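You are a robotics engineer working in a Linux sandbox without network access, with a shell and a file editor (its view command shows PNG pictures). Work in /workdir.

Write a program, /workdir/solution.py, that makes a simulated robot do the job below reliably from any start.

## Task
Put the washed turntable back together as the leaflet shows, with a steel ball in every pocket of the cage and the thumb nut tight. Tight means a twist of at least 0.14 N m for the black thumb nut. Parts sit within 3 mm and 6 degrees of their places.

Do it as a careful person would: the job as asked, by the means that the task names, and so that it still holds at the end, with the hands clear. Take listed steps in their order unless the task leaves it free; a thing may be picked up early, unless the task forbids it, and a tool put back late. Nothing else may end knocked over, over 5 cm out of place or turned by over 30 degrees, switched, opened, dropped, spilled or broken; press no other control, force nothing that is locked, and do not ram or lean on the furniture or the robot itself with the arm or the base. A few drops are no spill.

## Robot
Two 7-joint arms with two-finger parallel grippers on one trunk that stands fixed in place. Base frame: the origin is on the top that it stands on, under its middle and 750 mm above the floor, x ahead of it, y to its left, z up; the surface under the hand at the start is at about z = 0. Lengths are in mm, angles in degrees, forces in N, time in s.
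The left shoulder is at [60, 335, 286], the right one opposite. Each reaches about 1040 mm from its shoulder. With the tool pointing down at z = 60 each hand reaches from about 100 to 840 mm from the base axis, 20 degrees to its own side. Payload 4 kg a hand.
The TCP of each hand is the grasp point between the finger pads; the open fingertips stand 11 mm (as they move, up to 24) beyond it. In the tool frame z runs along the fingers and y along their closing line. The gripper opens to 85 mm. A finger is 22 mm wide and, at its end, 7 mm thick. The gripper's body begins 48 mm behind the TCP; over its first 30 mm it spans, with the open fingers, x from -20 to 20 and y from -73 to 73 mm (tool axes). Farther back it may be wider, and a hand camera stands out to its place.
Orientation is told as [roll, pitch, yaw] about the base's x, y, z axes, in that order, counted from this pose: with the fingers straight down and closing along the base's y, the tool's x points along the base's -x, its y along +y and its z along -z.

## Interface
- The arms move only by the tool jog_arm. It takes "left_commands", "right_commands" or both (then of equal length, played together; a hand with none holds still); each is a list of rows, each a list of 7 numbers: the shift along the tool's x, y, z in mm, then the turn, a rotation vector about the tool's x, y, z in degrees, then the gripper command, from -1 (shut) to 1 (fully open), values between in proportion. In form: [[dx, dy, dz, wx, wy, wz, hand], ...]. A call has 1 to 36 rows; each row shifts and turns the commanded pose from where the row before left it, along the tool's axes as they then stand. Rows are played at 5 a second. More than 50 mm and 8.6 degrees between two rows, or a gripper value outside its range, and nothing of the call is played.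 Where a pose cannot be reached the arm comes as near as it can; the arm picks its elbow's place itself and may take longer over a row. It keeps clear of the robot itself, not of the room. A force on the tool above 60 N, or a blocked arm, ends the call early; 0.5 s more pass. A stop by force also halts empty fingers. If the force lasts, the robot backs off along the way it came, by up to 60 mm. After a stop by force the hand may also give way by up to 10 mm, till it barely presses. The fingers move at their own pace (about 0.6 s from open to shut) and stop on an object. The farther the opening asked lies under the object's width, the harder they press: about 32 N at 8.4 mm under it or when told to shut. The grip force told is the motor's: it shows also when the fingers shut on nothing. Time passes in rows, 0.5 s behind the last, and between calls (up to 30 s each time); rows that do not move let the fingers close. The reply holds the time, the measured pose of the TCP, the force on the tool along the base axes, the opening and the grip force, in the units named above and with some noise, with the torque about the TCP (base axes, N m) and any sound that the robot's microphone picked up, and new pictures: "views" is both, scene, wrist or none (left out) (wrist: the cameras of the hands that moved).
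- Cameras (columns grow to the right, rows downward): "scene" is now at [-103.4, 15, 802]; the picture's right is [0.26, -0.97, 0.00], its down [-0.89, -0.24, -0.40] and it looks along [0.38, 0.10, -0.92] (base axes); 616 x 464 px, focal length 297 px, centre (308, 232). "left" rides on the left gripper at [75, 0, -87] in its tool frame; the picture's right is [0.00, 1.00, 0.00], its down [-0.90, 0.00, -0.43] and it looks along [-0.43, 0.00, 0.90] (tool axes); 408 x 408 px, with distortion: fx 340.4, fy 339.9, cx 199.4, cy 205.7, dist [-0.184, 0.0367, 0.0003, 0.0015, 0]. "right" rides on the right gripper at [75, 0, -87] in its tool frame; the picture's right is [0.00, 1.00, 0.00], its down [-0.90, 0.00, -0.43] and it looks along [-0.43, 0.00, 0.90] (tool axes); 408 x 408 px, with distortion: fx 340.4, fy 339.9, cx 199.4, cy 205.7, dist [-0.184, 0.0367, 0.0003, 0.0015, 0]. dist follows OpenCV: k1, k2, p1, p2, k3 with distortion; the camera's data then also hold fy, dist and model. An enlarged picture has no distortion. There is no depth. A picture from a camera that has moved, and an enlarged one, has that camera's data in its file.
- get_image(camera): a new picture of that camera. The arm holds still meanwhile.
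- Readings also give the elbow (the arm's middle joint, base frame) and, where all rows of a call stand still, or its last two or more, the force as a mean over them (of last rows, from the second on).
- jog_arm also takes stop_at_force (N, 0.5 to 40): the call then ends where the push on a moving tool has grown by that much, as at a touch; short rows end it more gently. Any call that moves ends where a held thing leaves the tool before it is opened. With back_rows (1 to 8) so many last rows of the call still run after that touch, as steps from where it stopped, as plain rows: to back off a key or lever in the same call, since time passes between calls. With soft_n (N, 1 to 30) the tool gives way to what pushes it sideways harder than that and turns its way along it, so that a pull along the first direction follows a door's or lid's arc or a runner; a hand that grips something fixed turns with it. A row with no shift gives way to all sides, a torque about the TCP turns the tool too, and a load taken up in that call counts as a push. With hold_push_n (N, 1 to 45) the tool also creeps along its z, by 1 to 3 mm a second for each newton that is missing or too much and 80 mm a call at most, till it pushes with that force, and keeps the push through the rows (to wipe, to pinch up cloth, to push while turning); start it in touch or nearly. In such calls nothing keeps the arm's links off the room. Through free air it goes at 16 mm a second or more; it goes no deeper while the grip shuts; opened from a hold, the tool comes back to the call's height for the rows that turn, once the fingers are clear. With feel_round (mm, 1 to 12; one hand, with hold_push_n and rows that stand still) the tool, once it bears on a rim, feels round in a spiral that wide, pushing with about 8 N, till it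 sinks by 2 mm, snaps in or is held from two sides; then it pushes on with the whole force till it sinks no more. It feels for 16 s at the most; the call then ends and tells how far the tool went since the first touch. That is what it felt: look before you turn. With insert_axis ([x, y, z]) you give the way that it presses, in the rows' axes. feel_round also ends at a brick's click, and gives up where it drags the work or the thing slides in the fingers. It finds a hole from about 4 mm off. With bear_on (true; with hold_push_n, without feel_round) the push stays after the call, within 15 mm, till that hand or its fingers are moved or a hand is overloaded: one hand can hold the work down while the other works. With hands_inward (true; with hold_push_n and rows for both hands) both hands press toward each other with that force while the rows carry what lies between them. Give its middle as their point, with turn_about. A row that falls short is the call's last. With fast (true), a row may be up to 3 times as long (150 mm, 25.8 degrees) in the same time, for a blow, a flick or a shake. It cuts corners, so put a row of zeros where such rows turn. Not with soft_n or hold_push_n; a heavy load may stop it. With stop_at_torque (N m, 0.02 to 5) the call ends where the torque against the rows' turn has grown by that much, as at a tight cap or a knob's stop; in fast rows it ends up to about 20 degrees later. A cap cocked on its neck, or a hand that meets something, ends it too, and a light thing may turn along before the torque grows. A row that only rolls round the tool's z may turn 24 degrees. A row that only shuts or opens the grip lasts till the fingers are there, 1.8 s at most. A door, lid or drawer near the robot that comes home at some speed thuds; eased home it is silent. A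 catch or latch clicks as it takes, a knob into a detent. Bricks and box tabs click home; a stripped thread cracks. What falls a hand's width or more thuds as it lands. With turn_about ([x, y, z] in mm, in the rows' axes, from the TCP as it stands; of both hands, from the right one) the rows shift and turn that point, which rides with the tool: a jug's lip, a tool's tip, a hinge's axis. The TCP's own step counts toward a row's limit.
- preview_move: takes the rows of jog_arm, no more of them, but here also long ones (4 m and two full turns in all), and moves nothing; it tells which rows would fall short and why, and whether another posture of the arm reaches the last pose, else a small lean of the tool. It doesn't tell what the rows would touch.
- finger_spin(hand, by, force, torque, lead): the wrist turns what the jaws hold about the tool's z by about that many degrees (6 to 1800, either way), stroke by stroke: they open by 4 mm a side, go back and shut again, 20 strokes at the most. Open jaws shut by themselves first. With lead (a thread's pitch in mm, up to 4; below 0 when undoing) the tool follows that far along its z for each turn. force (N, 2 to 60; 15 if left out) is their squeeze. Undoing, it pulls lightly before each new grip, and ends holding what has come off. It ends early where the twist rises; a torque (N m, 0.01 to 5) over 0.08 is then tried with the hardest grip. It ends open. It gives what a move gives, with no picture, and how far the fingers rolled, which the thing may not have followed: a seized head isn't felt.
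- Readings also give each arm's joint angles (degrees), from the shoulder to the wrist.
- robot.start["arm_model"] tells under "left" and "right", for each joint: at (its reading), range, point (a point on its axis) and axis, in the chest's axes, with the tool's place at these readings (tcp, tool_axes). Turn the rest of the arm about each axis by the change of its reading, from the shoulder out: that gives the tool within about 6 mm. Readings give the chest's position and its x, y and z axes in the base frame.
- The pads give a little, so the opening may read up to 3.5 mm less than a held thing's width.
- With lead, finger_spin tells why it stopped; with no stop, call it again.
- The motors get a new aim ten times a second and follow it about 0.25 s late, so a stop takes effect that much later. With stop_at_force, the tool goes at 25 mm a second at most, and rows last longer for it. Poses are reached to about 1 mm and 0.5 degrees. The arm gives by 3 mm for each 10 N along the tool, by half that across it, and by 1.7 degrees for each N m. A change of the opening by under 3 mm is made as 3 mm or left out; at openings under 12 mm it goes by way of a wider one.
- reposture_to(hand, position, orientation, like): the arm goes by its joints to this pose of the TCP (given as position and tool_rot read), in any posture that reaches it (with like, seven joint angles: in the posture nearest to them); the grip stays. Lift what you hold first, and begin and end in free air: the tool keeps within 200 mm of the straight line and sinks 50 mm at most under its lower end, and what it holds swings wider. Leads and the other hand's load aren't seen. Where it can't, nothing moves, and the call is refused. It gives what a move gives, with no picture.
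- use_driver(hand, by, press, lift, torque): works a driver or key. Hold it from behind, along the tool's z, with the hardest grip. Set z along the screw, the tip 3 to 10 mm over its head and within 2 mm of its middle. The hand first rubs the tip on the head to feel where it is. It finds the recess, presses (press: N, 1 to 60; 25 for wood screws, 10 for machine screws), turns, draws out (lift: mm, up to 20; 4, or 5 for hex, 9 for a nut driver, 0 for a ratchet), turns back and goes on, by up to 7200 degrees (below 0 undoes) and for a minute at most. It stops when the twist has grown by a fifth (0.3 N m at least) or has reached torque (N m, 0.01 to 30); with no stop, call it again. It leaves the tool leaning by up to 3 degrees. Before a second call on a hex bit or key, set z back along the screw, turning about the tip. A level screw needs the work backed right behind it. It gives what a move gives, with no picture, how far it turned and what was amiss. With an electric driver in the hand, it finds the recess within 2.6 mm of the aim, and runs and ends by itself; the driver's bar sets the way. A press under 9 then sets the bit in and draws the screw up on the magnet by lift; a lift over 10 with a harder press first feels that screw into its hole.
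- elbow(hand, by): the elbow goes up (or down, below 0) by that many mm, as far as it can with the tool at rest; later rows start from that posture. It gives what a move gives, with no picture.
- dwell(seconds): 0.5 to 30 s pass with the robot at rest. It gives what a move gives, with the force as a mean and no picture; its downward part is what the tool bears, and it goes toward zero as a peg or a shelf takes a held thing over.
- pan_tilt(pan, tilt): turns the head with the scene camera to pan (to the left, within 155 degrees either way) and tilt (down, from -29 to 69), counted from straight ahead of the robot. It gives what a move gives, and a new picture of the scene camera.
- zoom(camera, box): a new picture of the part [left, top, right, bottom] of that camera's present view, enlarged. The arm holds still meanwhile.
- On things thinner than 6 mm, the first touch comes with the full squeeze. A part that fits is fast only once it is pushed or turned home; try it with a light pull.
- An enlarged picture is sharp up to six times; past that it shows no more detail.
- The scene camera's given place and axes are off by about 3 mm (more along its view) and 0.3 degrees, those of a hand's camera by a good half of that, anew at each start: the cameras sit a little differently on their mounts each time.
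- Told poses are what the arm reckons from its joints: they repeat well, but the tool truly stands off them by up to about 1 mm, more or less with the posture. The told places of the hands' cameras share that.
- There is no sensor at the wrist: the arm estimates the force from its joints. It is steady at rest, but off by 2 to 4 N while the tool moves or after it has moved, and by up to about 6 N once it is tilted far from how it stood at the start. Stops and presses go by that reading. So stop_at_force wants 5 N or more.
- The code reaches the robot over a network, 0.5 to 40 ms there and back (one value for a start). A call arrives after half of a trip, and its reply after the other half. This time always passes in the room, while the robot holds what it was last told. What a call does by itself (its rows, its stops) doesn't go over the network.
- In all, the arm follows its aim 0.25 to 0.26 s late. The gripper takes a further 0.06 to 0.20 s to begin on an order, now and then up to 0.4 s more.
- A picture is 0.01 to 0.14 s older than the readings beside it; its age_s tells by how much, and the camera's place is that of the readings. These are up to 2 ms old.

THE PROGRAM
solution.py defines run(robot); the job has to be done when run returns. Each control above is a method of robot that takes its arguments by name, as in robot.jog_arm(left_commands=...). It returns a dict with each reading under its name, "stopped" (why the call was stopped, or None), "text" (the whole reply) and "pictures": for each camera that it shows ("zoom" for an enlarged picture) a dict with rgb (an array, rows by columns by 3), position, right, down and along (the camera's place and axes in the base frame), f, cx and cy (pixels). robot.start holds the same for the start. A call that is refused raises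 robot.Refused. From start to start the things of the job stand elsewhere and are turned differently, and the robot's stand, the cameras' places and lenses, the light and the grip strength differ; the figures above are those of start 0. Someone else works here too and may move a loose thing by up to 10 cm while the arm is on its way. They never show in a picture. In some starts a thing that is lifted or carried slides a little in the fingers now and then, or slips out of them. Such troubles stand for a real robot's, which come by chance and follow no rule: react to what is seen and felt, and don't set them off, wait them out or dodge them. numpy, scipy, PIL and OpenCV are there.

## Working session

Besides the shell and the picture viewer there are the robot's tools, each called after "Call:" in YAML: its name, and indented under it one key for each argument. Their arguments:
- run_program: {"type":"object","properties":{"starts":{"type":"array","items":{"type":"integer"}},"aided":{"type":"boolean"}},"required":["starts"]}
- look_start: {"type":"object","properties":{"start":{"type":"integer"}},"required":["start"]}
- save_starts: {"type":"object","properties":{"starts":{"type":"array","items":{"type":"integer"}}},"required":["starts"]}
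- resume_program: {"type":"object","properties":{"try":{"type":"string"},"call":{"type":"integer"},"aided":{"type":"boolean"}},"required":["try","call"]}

Start 0 reads:
t: 0.0
left_position: [423.1, 180.2, 333.9]
left_tool_rot: [0.0, 0.0, 0.1]
left_wrist_force: [0.0, 0.0, 0.0]
left_ft_torque: [0.0, 0.0, 0.0]
left_finger_gap: 85.3
left_grip_force: 0.0
left_joint angles: [-1.1, 13.7, -30.0, 87.8, 6.9, 80.4, 150.6]
left_elbow: [155.9, 338.1, 694.9]
right_position: [429.2, -165.8, 266.3]
right_tool_rot: [0.0, -0.1, 0.0]
right_wrist_force: [0.0, 0.0, 0.0]
right_ft_torque: [0.0, 0.0, 0.0]
right_finger_gap: 85.3
right_grip_force: 0.1
right_joint angles: [-8.4, 20.8, -44.1, 95.2, 15.3, 70.1, 140.9]
right_elbow: [203.0, -358.0, 681.0]
chest position: [-0.2, -0.1, 285.9]
chest axes: [[1.0, 0.0004, 0.0], [-0.0004, 1.0, 0.0], [0.0, 0.0, 1.0]]
head pan, tilt: [14.9, 66.7]
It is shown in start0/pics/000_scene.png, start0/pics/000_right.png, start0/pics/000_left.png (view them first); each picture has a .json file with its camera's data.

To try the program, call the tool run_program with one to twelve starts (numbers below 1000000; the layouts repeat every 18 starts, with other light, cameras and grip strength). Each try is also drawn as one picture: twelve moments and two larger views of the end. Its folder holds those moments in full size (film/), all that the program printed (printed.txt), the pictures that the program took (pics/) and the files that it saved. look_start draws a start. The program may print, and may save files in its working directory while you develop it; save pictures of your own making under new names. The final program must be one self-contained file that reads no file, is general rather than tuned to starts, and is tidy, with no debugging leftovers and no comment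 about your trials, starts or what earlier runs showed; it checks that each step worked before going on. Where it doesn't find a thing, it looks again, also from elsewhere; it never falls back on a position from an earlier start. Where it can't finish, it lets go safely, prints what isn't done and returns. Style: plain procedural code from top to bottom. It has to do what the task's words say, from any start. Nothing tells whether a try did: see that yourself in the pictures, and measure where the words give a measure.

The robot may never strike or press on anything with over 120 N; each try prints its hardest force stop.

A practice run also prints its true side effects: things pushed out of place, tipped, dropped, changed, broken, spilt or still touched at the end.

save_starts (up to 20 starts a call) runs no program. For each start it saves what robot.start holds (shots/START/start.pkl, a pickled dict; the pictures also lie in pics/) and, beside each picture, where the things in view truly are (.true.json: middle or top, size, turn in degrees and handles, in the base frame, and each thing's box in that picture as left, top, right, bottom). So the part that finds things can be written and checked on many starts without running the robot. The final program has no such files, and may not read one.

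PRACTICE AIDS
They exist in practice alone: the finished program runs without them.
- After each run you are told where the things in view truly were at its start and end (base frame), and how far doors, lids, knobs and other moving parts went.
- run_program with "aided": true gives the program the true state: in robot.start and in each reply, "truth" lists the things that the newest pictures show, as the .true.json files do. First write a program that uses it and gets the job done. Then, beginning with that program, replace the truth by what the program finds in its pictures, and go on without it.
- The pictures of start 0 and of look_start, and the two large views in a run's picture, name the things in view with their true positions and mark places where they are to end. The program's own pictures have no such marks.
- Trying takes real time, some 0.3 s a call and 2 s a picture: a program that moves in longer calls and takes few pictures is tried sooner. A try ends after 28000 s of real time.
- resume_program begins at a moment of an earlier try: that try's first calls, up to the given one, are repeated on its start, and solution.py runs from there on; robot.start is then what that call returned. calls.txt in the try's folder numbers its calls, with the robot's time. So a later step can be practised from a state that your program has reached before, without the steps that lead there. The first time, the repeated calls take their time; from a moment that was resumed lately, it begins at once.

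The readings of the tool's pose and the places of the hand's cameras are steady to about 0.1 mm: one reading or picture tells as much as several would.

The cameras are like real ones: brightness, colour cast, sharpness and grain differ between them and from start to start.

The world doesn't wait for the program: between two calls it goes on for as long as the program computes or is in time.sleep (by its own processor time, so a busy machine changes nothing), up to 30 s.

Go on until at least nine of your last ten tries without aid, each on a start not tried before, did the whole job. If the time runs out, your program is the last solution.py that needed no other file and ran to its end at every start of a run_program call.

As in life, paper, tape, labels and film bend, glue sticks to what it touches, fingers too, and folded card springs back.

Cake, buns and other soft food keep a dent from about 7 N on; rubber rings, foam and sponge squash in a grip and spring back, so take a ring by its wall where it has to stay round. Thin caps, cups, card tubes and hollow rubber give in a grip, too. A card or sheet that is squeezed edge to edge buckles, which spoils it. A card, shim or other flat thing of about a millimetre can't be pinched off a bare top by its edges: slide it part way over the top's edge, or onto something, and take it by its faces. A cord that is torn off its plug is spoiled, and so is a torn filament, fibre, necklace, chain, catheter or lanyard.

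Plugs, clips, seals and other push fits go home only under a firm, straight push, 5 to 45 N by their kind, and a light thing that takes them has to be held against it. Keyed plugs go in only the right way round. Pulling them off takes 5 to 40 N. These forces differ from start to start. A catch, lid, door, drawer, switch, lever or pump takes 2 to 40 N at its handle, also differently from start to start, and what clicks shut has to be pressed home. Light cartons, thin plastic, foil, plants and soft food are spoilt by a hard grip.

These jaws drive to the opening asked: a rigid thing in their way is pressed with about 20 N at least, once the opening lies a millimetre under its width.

```bash
cd /workdir; ls -laR . | head -50; cat start0/pics/*.json; nproc; python3 -V
```

```text
.:
total 16
drwxr-xr-x  4 agent agent 4096 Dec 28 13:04 .
drwxr-xr-x 22 root  root  4096 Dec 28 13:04 ..
drwxr-xr-x  2 agent agent 4096 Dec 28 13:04 pics
drwxr-xr-x  3 agent agent 4096 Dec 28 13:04 start0

./pics:
total 8
drwxr-xr-x 2 agent agent 4096 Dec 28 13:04 .
drwxr-xr-x 4 agent agent 4096 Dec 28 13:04 ..

./start0:
total 12
drwxr-xr-x 3 agent agent 4096 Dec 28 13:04 .
drwxr-xr-x 4 agent agent 4096 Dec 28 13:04 ..
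drwxr-xr-x 2 agent agent 4096 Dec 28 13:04 pics

./start0/pics:
total 888
drwxr-xr-x 2 agent agent   4096 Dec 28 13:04 .
drwxr-xr-x 3 agent agent   4096 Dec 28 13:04 ..
-rw-r--r-- 1 agent agent    269 Jan  1  1970 000_left.json
-rw-r--r-- 1 agent agent 222496 Jan  1  1970 000_left.png
-rw-r--r-- 1 agent agent    271 Jan  1  1970 000_right.json
-rw-r--r-- 1 agent agent 223408 Jan  1  1970 000_right.png
-rw-r--r-- 1 agent agent    195 Jan  1  1970 000_scene.json
-rw-r--r-- 1 agent agent 436419 Jan  1  1970 000_scene.png
{"position": [348.2, 180.5, 421.3], "right": [-0.0003, 1.0, -0.0018], "down": [0.903, 0.0011, 0.4297], "along": [0.4297, -0.0015, -0.903], "f": 340.4, "cx": 199.4, "cy": 205.7, "fy": 339.9, "dist": [-0.184, 0.0367, 0.0003, 0.0015, 0], "model": "radial", "age_s": 0.023}{"position": [354.1, -166.6, 352.6], "right": [0.0006, 1.0, -0.0015], "down": [0.9024, 0.0002, 0.4308], "along": [0.4308, -0.0016, -0.9024], "f": 340.4, "cx": 199.4, "cy": 205.7, "fy": 339.9, "dist": [-0.184, 0.0367, 0.0003, 0.0015, 0], "model": "radial", "age_s": 0.035}{"position": [-103.4, 15.0, 802.0], "right": [0.2569, -0.9665, 0.0], "down": [-0.8875, -0.2359, -0.3958], "along": [0.3825, 0.1017, -0.9184], "f": 296.9, "cx": 308.0, "cy": 232.0, "age_s": 0.017}2
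Python 3.13.15
```

View /workdir/start0/pics/000_scene.png

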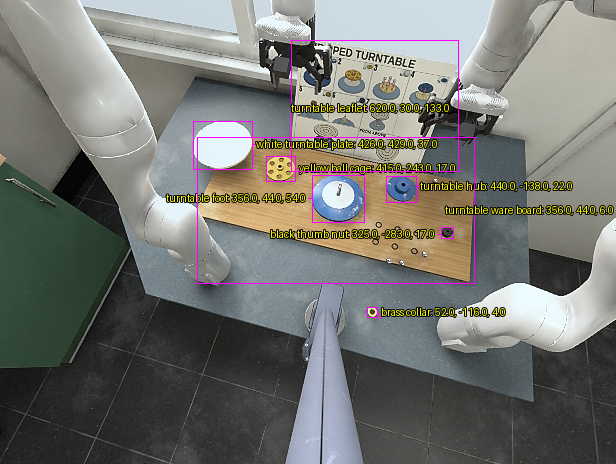

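View /workdir/start0/pics/000_right.png

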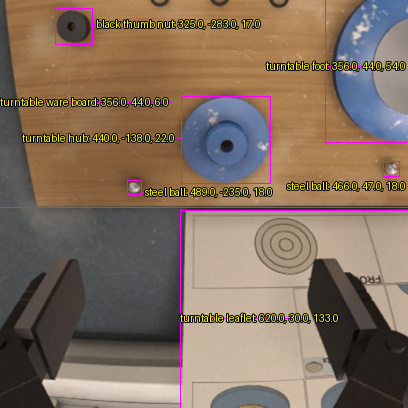

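View /workdir/start0/pics/000_left.png

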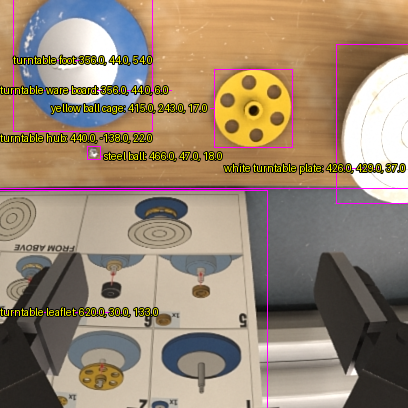

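Call:
save_starts:
  starts: [0,1,2,3,4,5,6,7,8,9,10,11,12,13,14,15,16,17]

```text
shots/0: start.pkl, pics/000_scene.true.json, pics/000_right.true.json, pics/000_left.true.json
shots/1: start.pkl, pics/000_scene.true.json, pics/000_right.true.json, pics/000_left.true.json
shots/2: start.pkl, pics/000_scene.true.json, pics/000_right.true.json, pics/000_left.true.json
shots/3: start.pkl, pics/000_scene.true.json, pics/000_right.true.json, pics/000_left.true.json
shots/4: start.pkl, pics/000_scene.true.json, pics/000_right.true.json, pics/000_left.true.json
shots/5: start.pkl, pics/000_scene.true.json, pics/000_right.true.json, pics/000_left.true.json
shots/6: start.pkl, pics/000_scene.true.json, pics/000_right.true.json, pics/000_left.true.json
shots/7: start.pkl, pics/000_scene.true.json, pics/000_right.true.json, pics/000_left.true.json
shots/8: start.pkl, pics/000_scene.true.json, pics/000_right.true.json, pics/000_left.true.json
shots/9: start.pkl, pics/000_scene.true.json, pics/000_right.true.json, pics/000_left.true.json
shots/10: start.pkl, pics/000_scene.true.json, pics/000_right.true.json, pics/000_left.true.json
shots/11: start.pkl, pics/000_scene.true.json, pics/000_right.true.json, pics/000_left.true.json
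shots/12: start.pkl, pics/000_scene.true.json, pics/000_right.true.json, pics/000_left.true.json
shots/13: start.pkl, pics/000_scene.true.json, pics/000_right.true.json, pics/000_left.true.json
shots/14: start.pkl, pics/000_scene.true.json, pics/000_right.true.json, pics/000_left.true.json
shots/15: start.pkl, pics/000_scene.true.json, pics/000_right.true.json, pics/000_left.true.json
shots/16: start.pkl, pics/000_scene.true.json, pics/000_right.true.json, pics/000_left.true.json
shots/17: start.pkl, pics/000_scene.true.json, pics/000_right.true.json, pics/000_left.true.json
```

Call:
look_start:
  start: 1

```text
t: 0.0
left_position: [440.9, 318.8, 347.6]
left_tool_rot: [0.0, -0.1, 0.1]
left_wrist_force: [0.0, 0.0, 0.0]
left_ft_torque: [0.0, 0.0, 0.0]
left_finger_gap: 85.1
left_grip_force: 0.1
left_joint angles: [-51.0, 32.5, -88.4, 87.0, 32.5, 91.6, 143.9]
left_elbow: [190.0, 509.0, 643.9]
right_position: [375.9, -14.7, 286.6]
right_tool_rot: [0.0, 0.0, 0.1]
right_wrist_force: [0.0, 0.0, 0.0]
right_ft_torque: [0.0, 0.0, 0.0]
right_finger_gap: 85.1
right_grip_force: 0.0
right_joint angles: [42.6, 20.1, -3.1, 85.7, 1.1, 74.3, 134.2]
right_elbow: [170.0, -236.2, 681.0]
chest position: [0.1, -0.0, 285.7]
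chest axes: [[1.0, 0.0004, 0.0], [-0.0004, 1.0, 0.0], [0.0, 0.0, 1.0]]
head pan, tilt: [33.5, 59.9]
pictures: runs/002_start1/pics/000_scene.png, runs/002_start1/pics/000_right.png, runs/002_start1/pics/000_left.png
```

```bash
cd /workdir; ls shots/0 shots/0/pics; cat shots/0/pics/*.true.json; python3 -c "
import pickle
s=pickle.load(open('shots/0/start.pkl','rb'))
for k,v in s.items():
    if k=='pictures':
        for c,p in v.items(): print(c,{a:(b.shape if a=='rgb' else b) for a,b in p.items()})
    else: print(k,v)
"
```

```text
shots/0:
pics
start.pkl

shots/0/pics:
000_left.json
000_left.png
000_left.true.json
000_right.json
000_right.png
000_right.true.json
000_scene.json
000_scene.png
000_scene.true.json
{"time_s": 0.0, "things": [{"name": "turntable foot", "centre": [356.0, 44.0, 54.0], "size": [156.0, 156.0, 88.0], "yaw": -90.0, "tilt": 0, "foot_top_z": [10.0, 98.0], "box": [13, -14, 152, 131]}, {"name": "yellow ball cage", "centre": [415.0, 243.0, 17.0], "size": [92.0, 92.0, 15.0], "yaw": -109.0, "tilt": 0, "foot_top_z": [10.0, 25.0], "box": [214, 69, 292, 147]}, {"name": "steel ball", "centre": [466.0, 47.0, 18.0], "size": [16.0, 16.0, 16.0], "yaw": -172.0, "tilt": 0, "foot_top_z": [10.0, 26.0], "box": [87, 146, 100, 159]}, {"name": "steel ball", "centre": [489.0, -235.0, 18.0], "size": [16.0, 16.0, 16.0], "yaw": 29.0, "tilt": 0, "foot_top_z": [10.0, 26.0]}, {"name": "turntable hub", "centre": [440.0, -138.0, 22.0], "size": [90.0, 90.0, 24.0], "yaw": -71.0, "tilt": 0, "foot_top_z": [10.0, 34.0], "box": [-25, 109, -5, 168]}, {"name": "brass collar", "centre": [52.0, -116.0, 4.0], "size": [24.0, 24.0, 8.0], "yaw": -177.0, "tilt": 0, "foot_top_z": [0.0, 8.0]}, {"name": "white turntable plate", "centre": [426.0, 429.0, 37.0], "size": [180.0, 180.0, 54.0], "yaw":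 -95.0, "tilt": 0, "foot_top_z": [10.0, 64.0], "box": [336, 44, 426, 203]}, {"name": "black thumb nut", "centre": [325.0, -283.0, 17.0], "size": [29.0, 29.0, 14.0], "yaw": -138.0, "tilt": 0, "foot_top_z": [10.0, 24.0]}, {"name": "turntable leaflet", "centre": [620.0, 30.0, 133.0], "size": [420.0, 193.0, 265.0], "yaw": -90.0, "tilt": 0, "foot_top_z": [0.0, 265.0], "box": [-25, 190, 267, 430]}, {"name": "turntable ware board", "centre": [356.0, 44.0, 6.0], "size": [800.0, 320.0, 12.0], "yaw": -90.0, "tilt": 0, "foot_top_z": [0.0, 13.0], "box": [-25, -3, 426, 188]}]}{"time_s": 0.0, "things": [{"name": "turntable foot", "centre": [356.0, 44.0, 54.0], "size": [156.0, 156.0, 88.0], "yaw": -90.0, "tilt": 0, "foot_top_z": [10.0, 98.0], "box": [325, -14, 424, 142]}, {"name": "yellow ball cage", "centre": [415.0, 243.0, 17.0], "size": [92.0, 92.0, 15.0], "yaw": -109.0, "tilt": 0, "foot_top_z": [10.0, 25.0]}, {"name": "steel ball", "centre": [466.0, 47.0, 18.0], "size": [16.0, 16.0, 16.0], "yaw": -172.0, "tilt": 0, "foot_top_z": [10.0, 26.0], "box": [383, 161, 399, 176]}, {"name": "steel ball", "centre": [489.0, -235.0, 18.0], "size": [16.0, 16.0, 16.0], "yaw": 29.0, "tilt": 0, "foot_top_z": [10.0, 26.0], "box": [127, 180, 141, 194]}, {"name": "turntable hub", "centre": [440.0, -138.0, 22.0], "size": [90.0, 90.0, 24.0], "yaw": -71.0, "tilt": 0, "foot_top_z": [10.0, 34.0], "box": [181, 96, 270, 183]}, {"name": "brass collar", "centre": [52.0, -116.0, 4.0], "size": [24.0, 24.0, 8.0], "yaw": -177.0, "tilt": 0, "foot_top_z": [0.0, 8.0]}, {"name": "white turntable plate", "centre": [426.0, 429.0, 37.0], "size": [180.0, 180.0, 54.0], "yaw": -95.0, "tilt": 0, "foot_top_z": [10.0, 64.0]}, {"name": "black thumb nut", "centre": [325.0, -283.0, 17.0], "size": [29.0, 29.0, 14.0], "yaw": -138.0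, "tilt": 0, "foot_top_z": [10.0, 24.0], "box": [55, 8, 92, 44]}, {"name": "turntable leaflet", "centre": [620.0, 30.0, 133.0], "size": [420.0, 193.0, 265.0], "yaw": -90.0, "tilt": 0, "foot_top_z": [0.0, 265.0], "box": [180, 210, 426, 431]}, {"name": "turntable ware board", "centre": [356.0, 44.0, 6.0], "size": [800.0, 320.0, 12.0], "yaw": -90.0, "tilt": 0, "foot_top_z": [0.0, 13.0], "box": [-12, -4, 426, 207]}]}{"time_s": 0.0, "things": [{"name": "turntable foot", "centre": [356.0, 44.0, 54.0], "size": [156.0, 156.0, 88.0], "yaw": -90.0, "tilt": 0, "foot_top_z": [10.0, 98.0], "box": [312, 175, 364, 222]}, {"name": "yellow ball cage", "centre": [415.0, 243.0, 17.0], "size": [92.0, 92.0, 15.0], "yaw": -109.0, "tilt": 0, "foot_top_z": [10.0, 25.0], "box": [266, 156, 295, 181]}, {"name": "steel ball", "centre": [466.0, 47.0, 18.0], "size": [16.0, 16.0, 16.0], "yaw": -172.0, "tilt": 0, "foot_top_z": [10.0, 26.0]}, {"name": "steel ball", "centre": [489.0, -235.0, 18.0], "size": [16.0, 16.0, 16.0], "yaw": 29.0, "tilt": 0, "foot_top_z": [10.0, 26.0]}, {"name": "turntable hub", "centre": [440.0, -138.0, 22.0], "size": [90.0, 90.0, 24.0], "yaw": -71.0, "tilt": 0, "foot_top_z": [10.0, 34.0], "box": [386, 176, 416, 202]}, {"name": "brass collar", "centre": [52.0, -116.0, 4.0], "size": [24.0, 24.0, 8.0], "yaw": -177.0, "tilt": 0, "foot_top_z": [0.0, 8.0], "box": [367, 307, 377, 317]}, {"name": "white turntable plate", "centre": [426.0, 429.0, 37.0], "size": [180.0, 180.0, 54.0], "yaw": -95.0, "tilt": 0, "foot_top_z": [10.0, 64.0], "box": [193, 121, 252, 169]}, {"name": "black thumb nut", "centre": [325.0, -283.0, 17.0], "size": [29.0, 29.0, 14.0], "yaw": -138.0, "tilt": 0, "foot_top_z": [10.0, 24.0], "box": [441, 227, 453, 238]}, {"name": "turntable leaflet", "centre": [620.0, 30.0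, 133.0], "size": [420.0, 193.0, 265.0], "yaw": -90.0, "tilt": 0, "foot_top_z": [0.0, 265.0], "box": [291, 40, 458, 171]}, {"name": "turntable ware board", "centre": [356.0, 44.0, 6.0], "size": [800.0, 320.0, 12.0], "yaw": -90.0, "tilt": 0, "foot_top_z": [0.0, 13.0], "box": [197, 137, 474, 283]}]}stopped None
text t: 0.0
left_position: [423.1, 180.2, 333.9]
left_tool_rot: [0.0, 0.0, 0.1]
left_wrist_force: [0.0, 0.0, 0.0]
left_ft_torque: [0.0, 0.0, 0.0]
left_finger_gap: 85.3
left_grip_force: 0.0
left_joint angles: [-1.1, 13.7, -30.0, 87.8, 6.9, 80.4, 150.6]
left_elbow: [155.9, 338.1, 694.9]
right_position: [429.2, -165.8, 266.3]
right_tool_rot: [0.0, -0.1, 0.0]
right_wrist_force: [0.0, 0.0, 0.0]
right_ft_torque: [0.0, 0.0, 0.0]
right_finger_gap: 85.3
right_grip_force: 0.1
right_joint angles: [-8.4, 20.8, -44.1, 95.2, 15.3, 70.1, 140.9]
right_elbow: [203.0, -358.0, 681.0]
chest position: [-0.2, -0.1, 285.9]
chest axes: [[1.0, 0.0004, 0.0], [-0.0004, 1.0, 0.0], [0.0, 0.0, 1.0]]
head pan, tilt: [14.9, 66.7]
t 0.0
left_position [423.1, 180.2, 333.9]
left_tool_rot [0.0, 0.0, 0.1]
left_wrist_force [0.0, 0.0, 0.0]
left_ft_torque [0.0, 0.0, 0.0]
left_finger_gap 85.3
left_grip_force 0.0
left_joint angles [-1.1, 13.7, -30.0, 87.8, 6.9, 80.4, 150.6]
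left_elbow [155.9, 338.1, 694.9]
right_position [429.2, -165.8, 266.3]
right_tool_rot [0.0, -0.1, 0.0]
right_wrist_force [0.0, 0.0, 0.0]
right_ft_torque [0.0, 0.0, 0.0]
right_finger_gap 85.3
right_grip_force 0.1
right_joint angles [-8.4, 20.8, -44.1, 95.2, 15.3, 70.1, 140.9]
right_elbow [203.0, -358.0, 681.0]
chest position [-0.2, -0.1, 285.9]
chest axes [[1.0, 0.0004, 0.0], [-0.0004, 1.0, 0.0], [0.0, 0.0, 1.0]]
head pan, tilt [14.9, 66.7]
scene {'position': array([-103.4,   15. ,  802. ]), 'right': array([ 0.2569, -0.9665,  0.    ]), 'down': array([-0.8875, -0.2359, -0.3958]), 'along': array([ 0.3825,  0.1017, -0.9184]), 'f': 296.9, 'cx': 308.0, 'cy': 232.0, 'age_s': 0.017, 'rgb': (464, 616, 3)}
right {'position': array([ 354.1, -166.6,  352.6]), 'right': array([ 6.0e-04,  1.0e+00, -1.5e-03]), 'down': array([9.024e-01, 2.000e-04, 4.308e-01]), 'along': array([ 0.4308, -0.0016, -0.9024]), 'f': 340.4, 'cx': 199.4, 'cy': 205.7, 'fy': 339.9, 'dist': array([-0.184 ,  0.0367,  0.0003,  0.0015,  0.    ]), 'model': 'radial', 'age_s': 0.035, 'rgb': (408, 408, 3)}
left {'position': array([348.2, 180.5, 421.3]), 'right': array([-3.0e-04,  1.0e+00, -1.8e-03]), 'down': array([0.903 , 0.0011, 0.4297]), 'along': array([ 0.4297, -0.0015, -0.903 ]), 'f': 340.4, 'cx': 199.4, 'cy': 205.7, 'fy': 339.9, 'dist': array([-0.184 ,  0.0367,  0.0003,  0.0015,  0.    ]), 'model': 'radial', 'age_s': 0.023, 'rgb': (408, 408, 3)}
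arm_model {'left': {'at': [-1.1, 13.67, -30.01, 87.82, 6.86, 80.37, 150.6], 'range': [[-175.0, 175.0], [-126.0, 126.0], [-175.0, 175.0], [2.0, 145.0], [-175.0, 175.0], [-117.0, 117.0], [-175.0, 175.0]], 'point': [[60.0, 330.0, -128.3], [59.9, 335.4, 0.0], [109.5, 342.7, 204.5], [156.2, 338.1, 409.6], [332.3, 231.8, 375.4], [423.3, 180.4, 357.7], [423.1, 180.2, 190.2]], 'axis': [[0.0, 0.0, -1.0], [-0.0192, 0.9998, 0.0], [0.2363, 0.0045, 0.9717], [0.4692, 0.8751, -0.1182], [0.8592, -0.4834, -0.1676], [0.4902, 0.8716, -0.0004], [-0.0004, -0.0002, -1.0]], 'slides': [False, False, False, False, False, False, False], 'tcp': [423.0, 180.2, 48.2], 'tool_axes': [[-1.0, -0.0009, 0.0004], [-0.0009, 1.0, -0.0002], [-0.0004, -0.0002, -1.0]]}, 'right': {'at': [-8.36, 20.83, -44.14, 95.21, 15.3, 70.12, 140.87], 'range': [[-175.0, 175.0], [-126.0, 126.0], [-175.0, 175.0], [2.0, 145.0], [-175.0, 175.0], [-117.0, 117.0], [-175.0, 175.0]], 'point': [[60.0, -330.0, -128.3], [59.2, -335.3, 0.0], [132.3, -352.5, 196.7], [202.9, -358.3, 394.9], [351.6, -229.4, 325.8], [428.8, -166.4, 289.9], [428.9, -166.2, 122.4]], 'axis': [[0.0, 0.0, 1.0], [0.1455, 0.9894, 0.0], [-0.3518, 0.0517, -0.9346], [-0.5396, 0.8047, 0.2476], [-0.7298, -0.5937, 0.3389], [-0.6312, 0.7756, -0.0007], [-0.0013, -0.0002, 1.0]], 'slides': [False, False, False, False, False, False, False], 'tcp': [429.1, -166.2, -19.6], 'tool_axes': [[-1.0, -0.0002, -0.0013], [-0.0002, 1.0, 0.0002], [0.0013, 0.0002, -1.0]]}}
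```

```bash
cd /workdir; mkdir -p tmp; python3 -c "
import cv2,numpy as np
for k in range(2):
    ims=[cv2.imread(f'shots/{i}/pics/000_scene.png') for i in range(9*k,9*k+9)]
    cv2.imwrite(f'tmp/sc{k}.png',np.vstack([np.hstack(ims[3*r:3*r+3]) for r in range(3)]))
"
```

```text
(no output)
```

View /workdir/tmp/sc0.png

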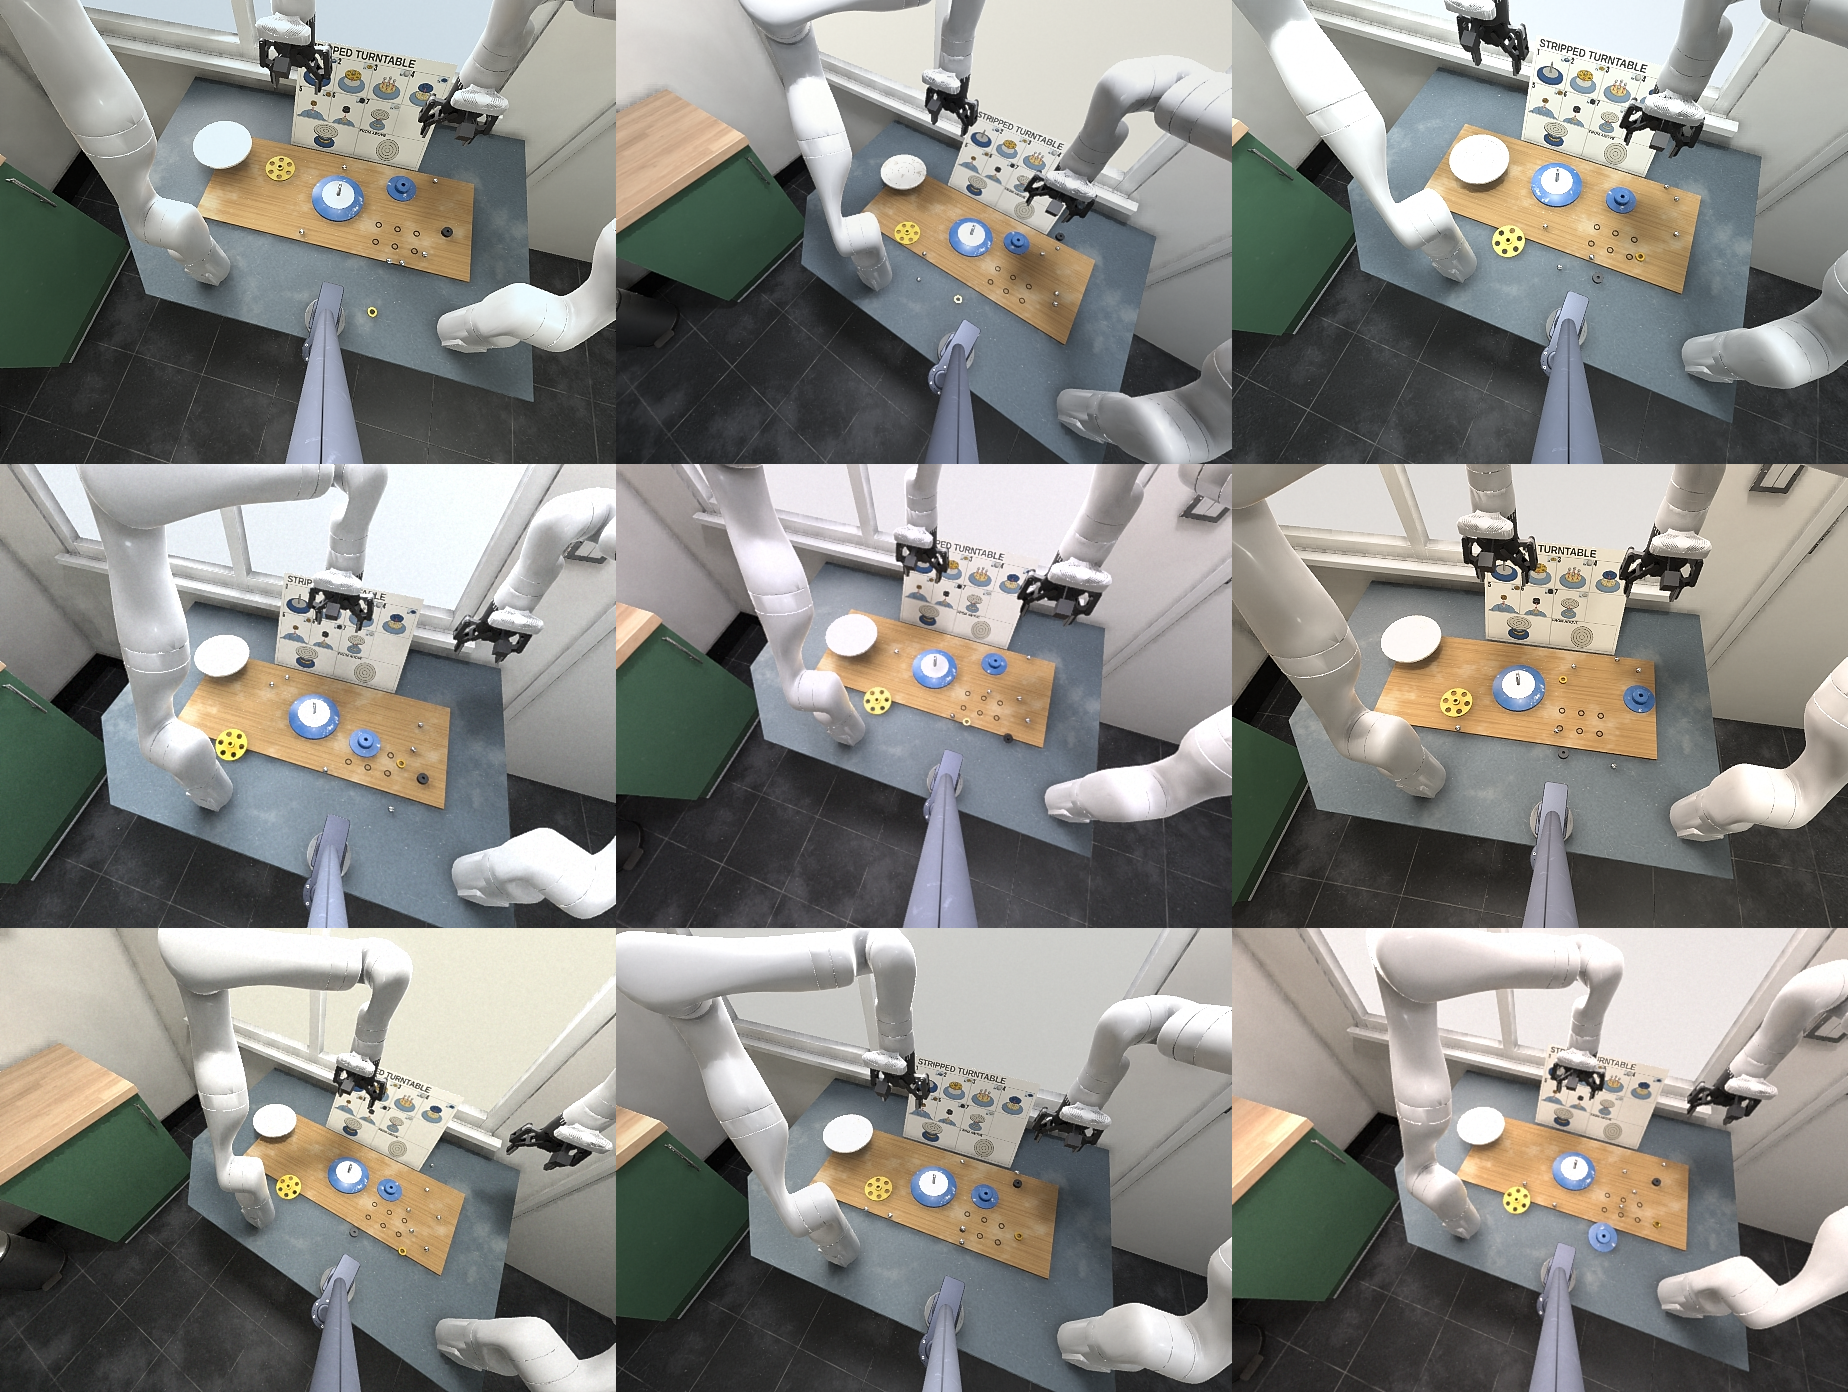

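View /workdir/tmp/sc1.png

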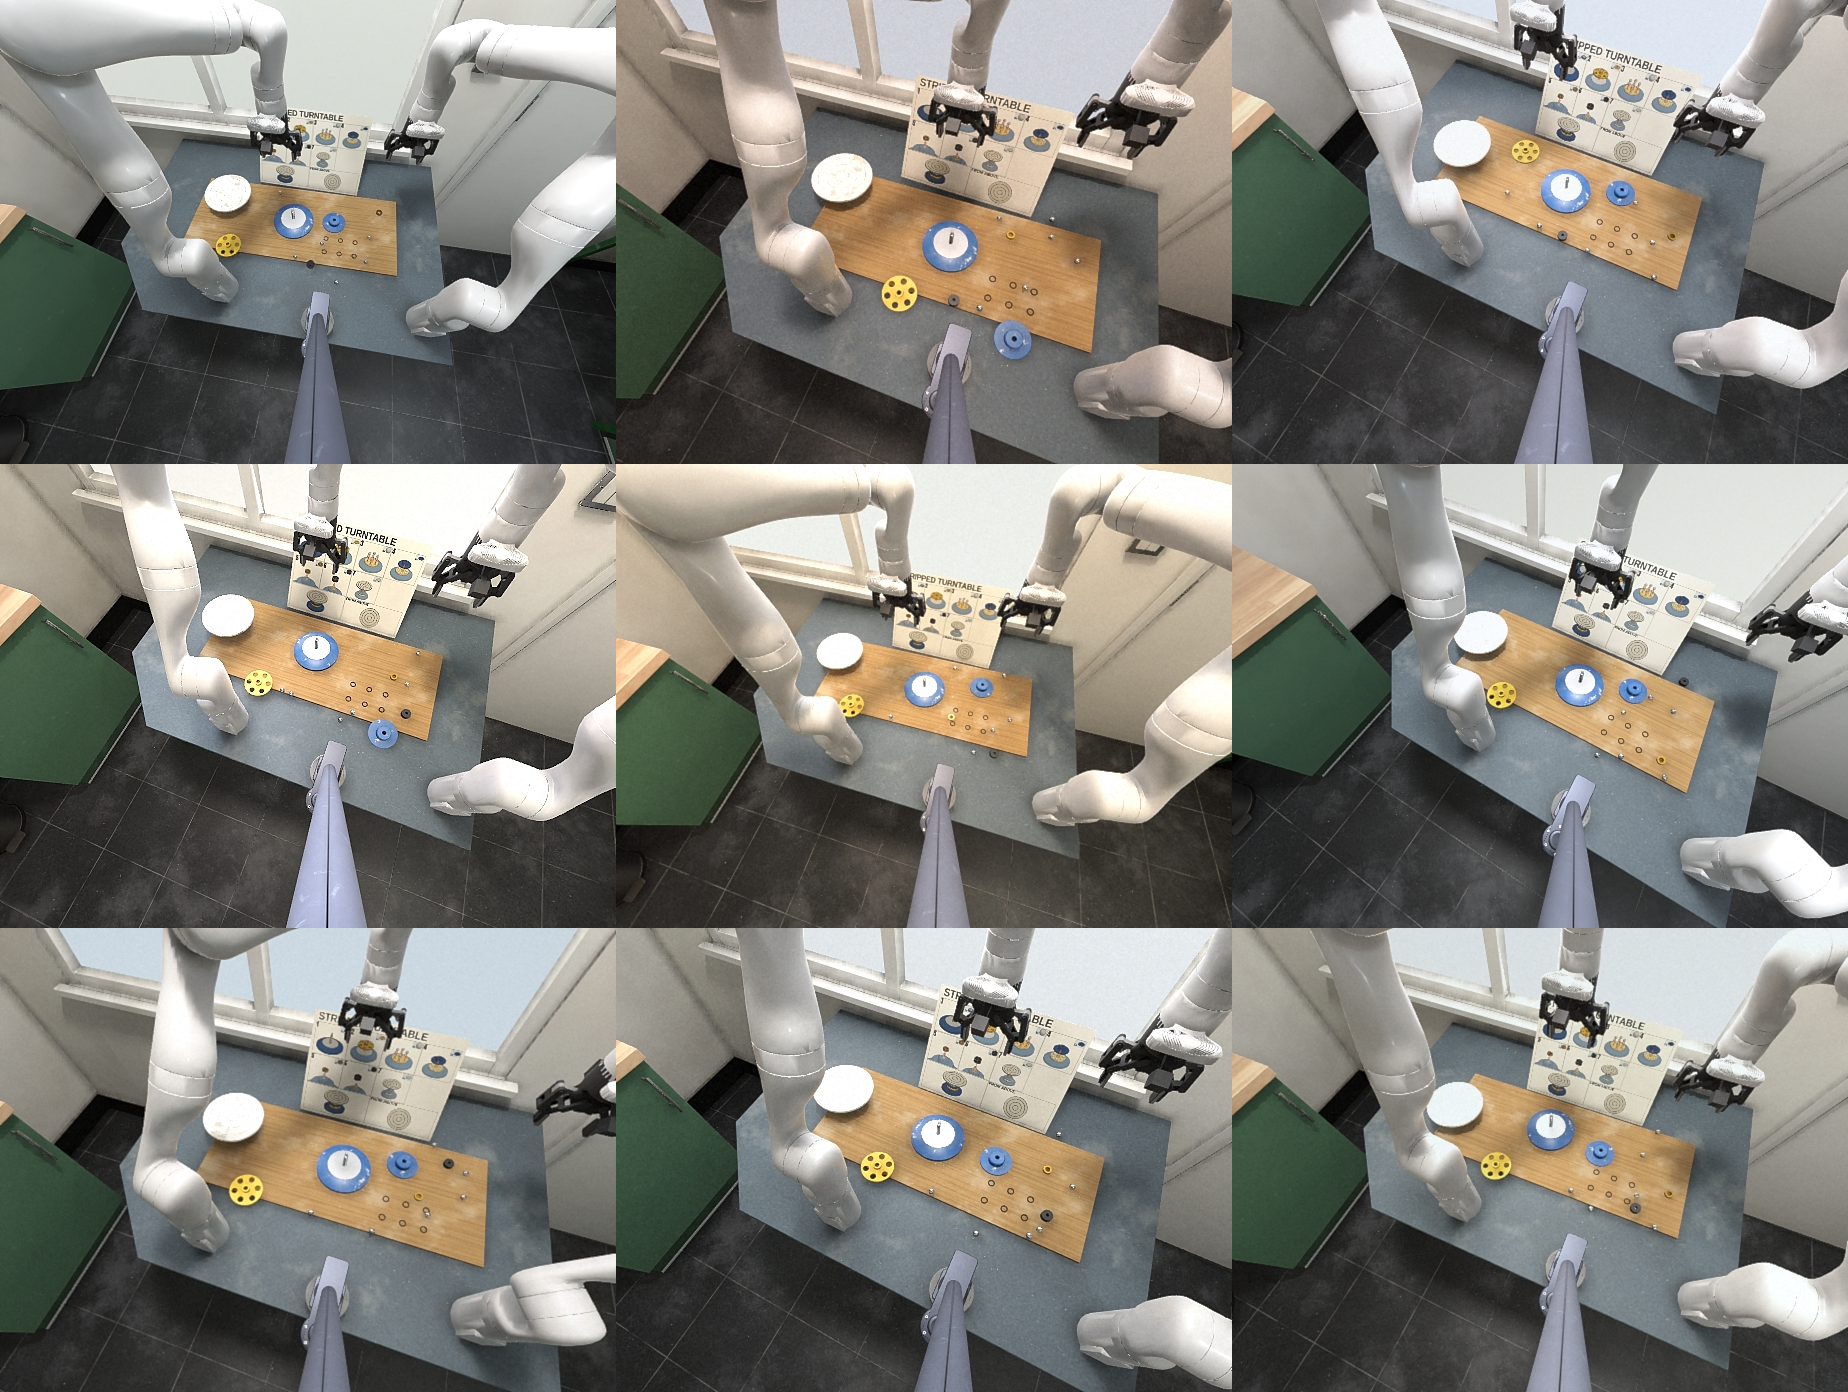

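```bash
cd /workdir; python3 - <<'E'
import json,glob
for i in range(18):
    t=json.load(open(f'shots/{i}/pics/000_scene.true.json'))['things']
    print(i,'; '.join(f"{x['name'].split()[-1]} {[int(v) for v in x['centre']]}"+(f" y{x['yaw']:.0f}" if x['name'].split()[-1] in('board','leaflet') else '')+(f" tilt{x['tilt']}" if x['tilt'] and x['name']!='steel ball' else '') for x in t))
import collections
S=collections.defaultdict(set)
for i in range(18):
    for x in json.load(open(f'shots/{i}/pics/000_scene.true.json'))['things']:
        S[x['name']].add(tuple(x['size']))
print(dict(S))
E
cat > solution.py <<'E'
import numpy as np
def run(robot):
    s=robot.start
    print(s.get('truth'))
    r=robot.jog_arm(left_commands=[[15,35,-15,0,0,0,1]]*5,right_commands=[[15,-35,-20,0,0,0,1]]*5,views='none')
    print(r['text'])
    r=robot.pan_tilt(pan=0,tilt=50)
    print(r['text'])
    p=r['pictures']['scene']
    def px(P):
        d=np.array(P)-p['position']
        return np.array([p['cx']+p['f']*d@p['right']/(d@p['along']),p['cy']+p['f']*d@p['down']/(d@p['along'])])
    def z(P,w,h):
        c=px(P)
        r=robot.zoom(camera='scene',box=[int(c[0]-w),int(c[1]-h),int(c[0]+w),int(c[1]+h)])
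        print(r['text'], {k:(v.shape if k=='rgb' else v) for k,v in r['pictures']['zoom'].items()})
    z([620,30,133],95,72)
    z([650,130,190],51,39)
    z([650,-70,190],51,39)
    z([590,130,80],51,39)
    z([590,-70,80],51,39)
    z([356,44,54],51,39)
    z([426,429,37],51,39)
    z([415,243,17],51,39)
    z([400,-200,17],51,39)
    z([220,-150,17],51,39)
E
```

```text
0 foot [356, 44, 54]; cage [415, 243, 17]; ball [466, 47, 18]; ball [489, -235, 18]; hub [440, -138, 22]; collar [52, -116, 4]; plate [426, 429, 37]; nut [325, -283, 17]; leaflet [620, 30, 133] y-90; board [356, 44, 6] y-90
1 foot [356, 144, 54]; cage [243, 342, 17]; ball [289, -189, 18]; ball [483, -131, 18]; ball [432, -94, 18]; ball [324, -181, 18]; hub [427, -3, 22]; collar [138, 69, 4]; plate [443, 501, 37]; nut [541, -124, 7]; board [356, 144, 6] y-90; leaflet [620, 130, 133] y-90
2 foot [393, 167, 54]; cage [168, 230, 14] tilt8; ball [357, -207, 18]; ball [503, -149, 18]; ball [245, 147, 18]; ball [472, -186, 18]; hub [412, -32, 22]; collar [255, -128, 14]; plate [368, 408, 37]; nut [158, -37, 7]; board [356, 144, 6] y-90; leaflet [620, 130, 133] y-90
3 foot [356, 144, 54]; cage [192, 345, 17] tilt12; ball [469, 272, 18]; ball [426, 310, 18]; ball [154, -125, 8]; ball [422, -171, 18]; hub [315, -23, 24] tilt3; collar [283, -132, 14]; plate [464, 498, 37]; nut [257, -193, 17]; leaflet [620, 130, 133] y-90; board [356, 144, 6] y-90
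4 foot [356, 144, 54]; cage [179, 287, 15] tilt9; ball [378, 295, 18]; ball [333, -156, 18]; ball [502, -161, 18]; ball [205, 35, 18]; ball [326, -57, 18]; ball [265, -196, 18]; hub [442, -50, 22]; collar [200, -13, 14]; plate [370, 458, 37]; nut [190, -148, 14] tilt40; leaflet [620, 130, 133] y-90; board [356, 144, 6] y-90
5 foot [356, 144, 54]; cage [281, 314, 17]; ball [498, -140, 18]; ball [161, -143, 8]; ball [467, -205, 18]; ball [452, -10, 18]; hub [371, -208, 22]; collar [402, 18, 14]; plate [455, 495, 37]; nut [177, -9, 7]; leaflet [623, 77, 133] y-90; board [356, 144, 6] y-90
6 foot [356, 144, 54]; cage [192, 307, 17] tilt12; ball [451, -129, 18]; ball [572, -115, 8]; hub [382, -14, 22]; collar [199, -129, 14]; plate [400, 517, 37]; nut [173, 27, 7]; leaflet [620, 130, 133] y-90; board [356, 144, 6] y-90
7 foot [349, 152, 54]; cage [275, 322, 17]; ball [479, 87, 18]; ball [238, 17, 18]; ball [503, -103, 18]; hub [374, -21, 22]; collar [277, -148, 14]; plate [425, 512, 37]; nut [459, -113, 17]; board [349, 152, 6] y-90; leaflet [620, 130, 133] y-90
8 foot [356, 44, 54]; cage [184, 200, 15] tilt10; ball [483, -265, 18]; ball [338, -177, 18]; ball [408, -133, 18]; hub [155, -103, 17] tilt7; collar [250, -261, 14]; plate [411, 431, 37]; nut [403, -245, 17]; leaflet [629, 44, 133] y-91; board [356, 44, 6] y-90
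9 foot [356, 144, 54]; cage [214, 365, 17]; ball [478, 225, 18]; ball [274, 22, 18]; hub [374, -13, 22]; collar [448, -187, 14]; plate [416, 419, 37]; nut [189, 51, 14] tilt34; board [356, 144, 6] y-90; leaflet [625, 115, 133] y-91
10 foot [297, 88, 54]; cage [123, 172, 15] tilt10; ball [483, -169, 8]; ball [245, -132, 18]; ball [416, -173, 18]; ball [366, -251, 18]; ball [153, -34, 18]; ball [429, -21, 18]; hub [107, -129, 18] tilt8; collar [387, -64, 14]; plate [387, 457, 37]; nut [150, 33, 17]; leaflet [576, 98, 133] y-92; board [297, 88, 6] y-90
11 foot [356, 144, 54]; cage [440, 324, 17]; ball [300, -153, 18]; ball [405, -70, 18]; hub [421, -16, 22]; collar [344, -201, 14]; plate [354, 505, 37]; nut [210, 93, 17]; leaflet [627, 123, 133] y-90; board [356, 144, 6] y-90
12 foot [379, 166, 54]; cage [198, 304, 17]; ball [489, -170, 18]; ball [358, -157, 18]; hub [170, -123, 18] tilt8; collar [373, -111, 14]; plate [385, 495, 37]; nut [256, -175, 17]; leaflet [630, 128, 133] y-90; board [356, 144, 6] y-90
13 foot [356, 144, 54]; cage [215, 387, 17]; ball [311, -185, 18]; ball [481, 51, 18]; ball [497, -144, 18]; hub [423, -67, 22]; collar [267, 19, 14]; plate [412, 511, 37]; nut [178, -149, 7]; board [356, 144, 6] y-90; leaflet [626, 128, 133] y-91
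14 foot [356, 144, 54]; cage [201, 343, 17]; ball [411, -150, 18]; ball [331, -18, 18]; ball [423, -73, 18]; hub [421, -16, 22]; collar [247, -166, 14]; plate [352, 518, 37]; nut [539, -150, 7]; leaflet [628, 131, 133] y-90; board [356, 144, 6] y-90
15 foot [346, 49, 54]; cage [198, 289, 17]; ball [276, -200, 18]; ball [435, -288, 18]; ball [187, -68, 18]; ball [505, -192, 18]; ball [357, -287, 18]; hub [411, -111, 22]; collar [324, -170, 14]; plate [391, 405, 37]; nut [452, -238, 17]; leaflet [620, 30, 133] y-90; board [346, 49, 6] y-90
16 foot [369, 200, 54]; cage [209, 311, 17]; ball [230, -143, 18]; ball [154, -4, 8]; ball [538, -118, 8]; ball [382, -191, 18]; ball [204, -124, 18]; hub [370, 21, 22]; collar [405, -117, 14]; plate [378, 517, 37]; nut [273, -150, 17]; leaflet [620, 130, 133] y-90; board [356, 144, 6] y-90
17 foot [389, 194, 54]; cage [202, 300, 17]; ball [409, -106, 18]; ball [511, -131, 18]; hub [366, 19, 22]; collar [313, -207, 14]; plate [334, 508, 37]; nut [232, -127, 17]; leaflet [620, 130, 133] y-90; board [356, 144, 6] y-90
{'turntable foot': {(156.0, 156.0, 88.0)}, 'yellow ball cage': {(92.0, 92.0, 15.0)}, 'steel ball': {(16.0, 16.0, 16.0)}, 'turntable hub': {(90.0, 90.0, 24.0)}, 'brass collar': {(24.0, 24.0, 8.0)}, 'white turntable plate': {(180.0, 180.0, 54.0)}, 'black thumb nut': {(29.0, 29.0, 14.0)}, 'turntable leaflet': {(420.0, 193.0, 265.0)}, 'turntable ware board': {(800.0, 320.0, 12.0)}}
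```

Call:
run_program:
  starts: [0]
  aided: true

```text
start 0: the program ran to its end; ended at 6 s after 12 calls; force stops 0; side effects: none; picture: runs/003_start0/film.png
truly, at the start (base frame, mm): turntable foot middle [356.0, 44.0, 54.0], turned -90.0 degrees; yellow ball cage middle [415.0, 243.0, 17.0], turned -109.0 degrees; steel ball middle [466.0, 47.0, 18.0], turned -172.0 degrees; steel ball middle [489.0, -235.0, 18.0], turned 29.0 degrees; turntable hub middle [440.0, -138.0, 22.0], turned -71.0 degrees; brass collar middle [52.0, -116.0, 4.0], turned -177.0 degrees; white turntable plate middle [426.0, 429.0, 37.0], turned -95.0 degrees; black thumb nut middle [325.0, -283.0, 17.0], turned -138.0 degrees; turntable leaflet middle [620.0, 30.0, 133.0], turned -90.0 degrees; turntable ware board middle [356.0, 44.0, 6.0], turned -90.0 degrees
truly, at the end (base frame, mm): turntable foot middle [356.0, 44.0, 54.0], turned -90.0 degrees; yellow ball cage middle [415.0, 243.0, 17.0], turned -109.0 degrees; steel ball middle [466.0, 47.0, 18.0], turned -172.0 degrees; steel ball middle [240.0, -228.0, 18.0], turned -134.0 degrees; steel ball middle [489.0, -235.0, 18.0], turned 29.0 degrees; steel ball middle [200.0, -171.0, 18.0], turned -102.0 degrees; steel ball middle [196.0, -135.0, 18.0], turned -3.0 degrees; turntable hub middle [440.0, -138.0, 22.0], turned -71.0 degrees; brass collar middle [52.0, -116.0, 4.0], turned -177.0 degrees; white turntable plate middle [426.0, 429.0, 37.0], turned -95.0 degrees; black thumb nut middle [325.0, -283.0, 17.0], turned -138.0 degrees
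+00]), 'down': array([-7.657e-01, -7.000e-04, -6.432e-01]), 'along': array([ 6.432e-01,  6.000e-04, -7.657e-01]), 'f': 1766.0, 'cx': 177.1, 'cy': 523.5, 'age_s': 0.037, 'rgb': (464, 616, 3)}
5.95 times; it has an f, cx and cy of its own {'position': array([-8.30e+01,  1.00e-01,  8.22e+02]), 'right': array([ 9.e-04, -1.e+00,  0.e+00]), 'down': array([-7.657e-01, -7.000e-04, -6.432e-01]), 'along': array([ 6.432e-01,  6.000e-04, -7.657e-01]), 'f': 1766.0, 'cx': 540.0, 'cy': 303.4, 'age_s': 0.024, 'rgb': (464, 616, 3)}
5.95 times; it has an f, cx and cy of its own {'position': array([-8.30e+01,  1.00e-01,  8.22e+02]), 'right': array([ 9.e-04, -1.e+00,  0.e+00]), 'down': array([-7.657e-01, -7.000e-04, -6.432e-01]), 'along': array([ 6.432e-01,  6.000e-04, -7.657e-01]), 'f': 1766.0, 'cx': 189.0, 'cy': 303.4, 'age_s': 0.044, 'rgb': (464, 616, 3)}
5.95 times; it has an f, cx and cy of its own {'position': array([-8.30e+01,  1.00e-01,  8.22e+02]), 'right': array([ 9.e-04, -1.e+00,  0.e+00]), 'down': array([-7.657e-01, -7.000e-04, -6.432e-01]), 'along': array([ 6.432e-01,  6.000e-04, -7.657e-01]), 'f': 1766.0, 'cx': 397.2, 'cy': -83.3, 'age_s': 0.04, 'rgb': (464, 616, 3)}
5.95 times; it has an f, cx and cy of its own {'position': array([-8.30e+01,  1.00e-01,  8.22e+02]), 'right': array([ 9.e-04, -1.e+00,  0.e+00]), 'down': array([-7.657e-01, -7.000e-04, -6.432e-01]), 'along': array([ 6.432e-01,  6.000e-04, -7.657e-01]), 'f': 1766.0, 'cx': 1123.0, 'cy': 17.8, 'age_s': 0.04, 'rgb': (464, 616, 3)}
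5.95 times; it has an f, cx and cy of its own {'position': array([-8.30e+01,  1.00e-01,  8.22e+02]), 'right': array([ 9.e-04, -1.e+00,  0.e+00]), 'down': array([-7.657e-01, -7.000e-04, -6.432e-01]), 'along': array([ 6.432e-01,  6.000e-04, -7.657e-01]), 'f': 1766.0, 'cx': 766.1, 'cy': -23.8, 'age_s': 0.027, 'rgb': (464, 616, 3)}
5.95 times; it has an f, cx and cy of its own {'position': array([-8.30e+01,  1.00e-01,  8.22e+02]), 'right': array([ 9.e-04, -1.e+00,  0.e+00]), 'down': array([-7.657e-01, -7.000e-04, -6.432e-01]), 'along': array([ 6.432e-01,  6.000e-04, -7.657e-01]), 'f': 1766.0, 'cx': -72.7, 'cy': -47.6, 'age_s': 0.047, 'rgb': (464, 616, 3)}
5.95 times; it has an f, cx and cy of its own {'position': array([-8.30e+01,  1.00e-01,  8.22e+02]), 'right': array([ 9.e-04, -1.e+00,  0.e+00]), 'down': array([-7.657e-01, -7.000e-04, -6.432e-01]), 'along': array([ 6.432e-01,  6.000e-04, -7.657e-01]), 'f': 1766.0, 'cx': -19.2, 'cy': -386.7, 'age_s': 0.034, 'rgb': (464, 616, 3)}
```

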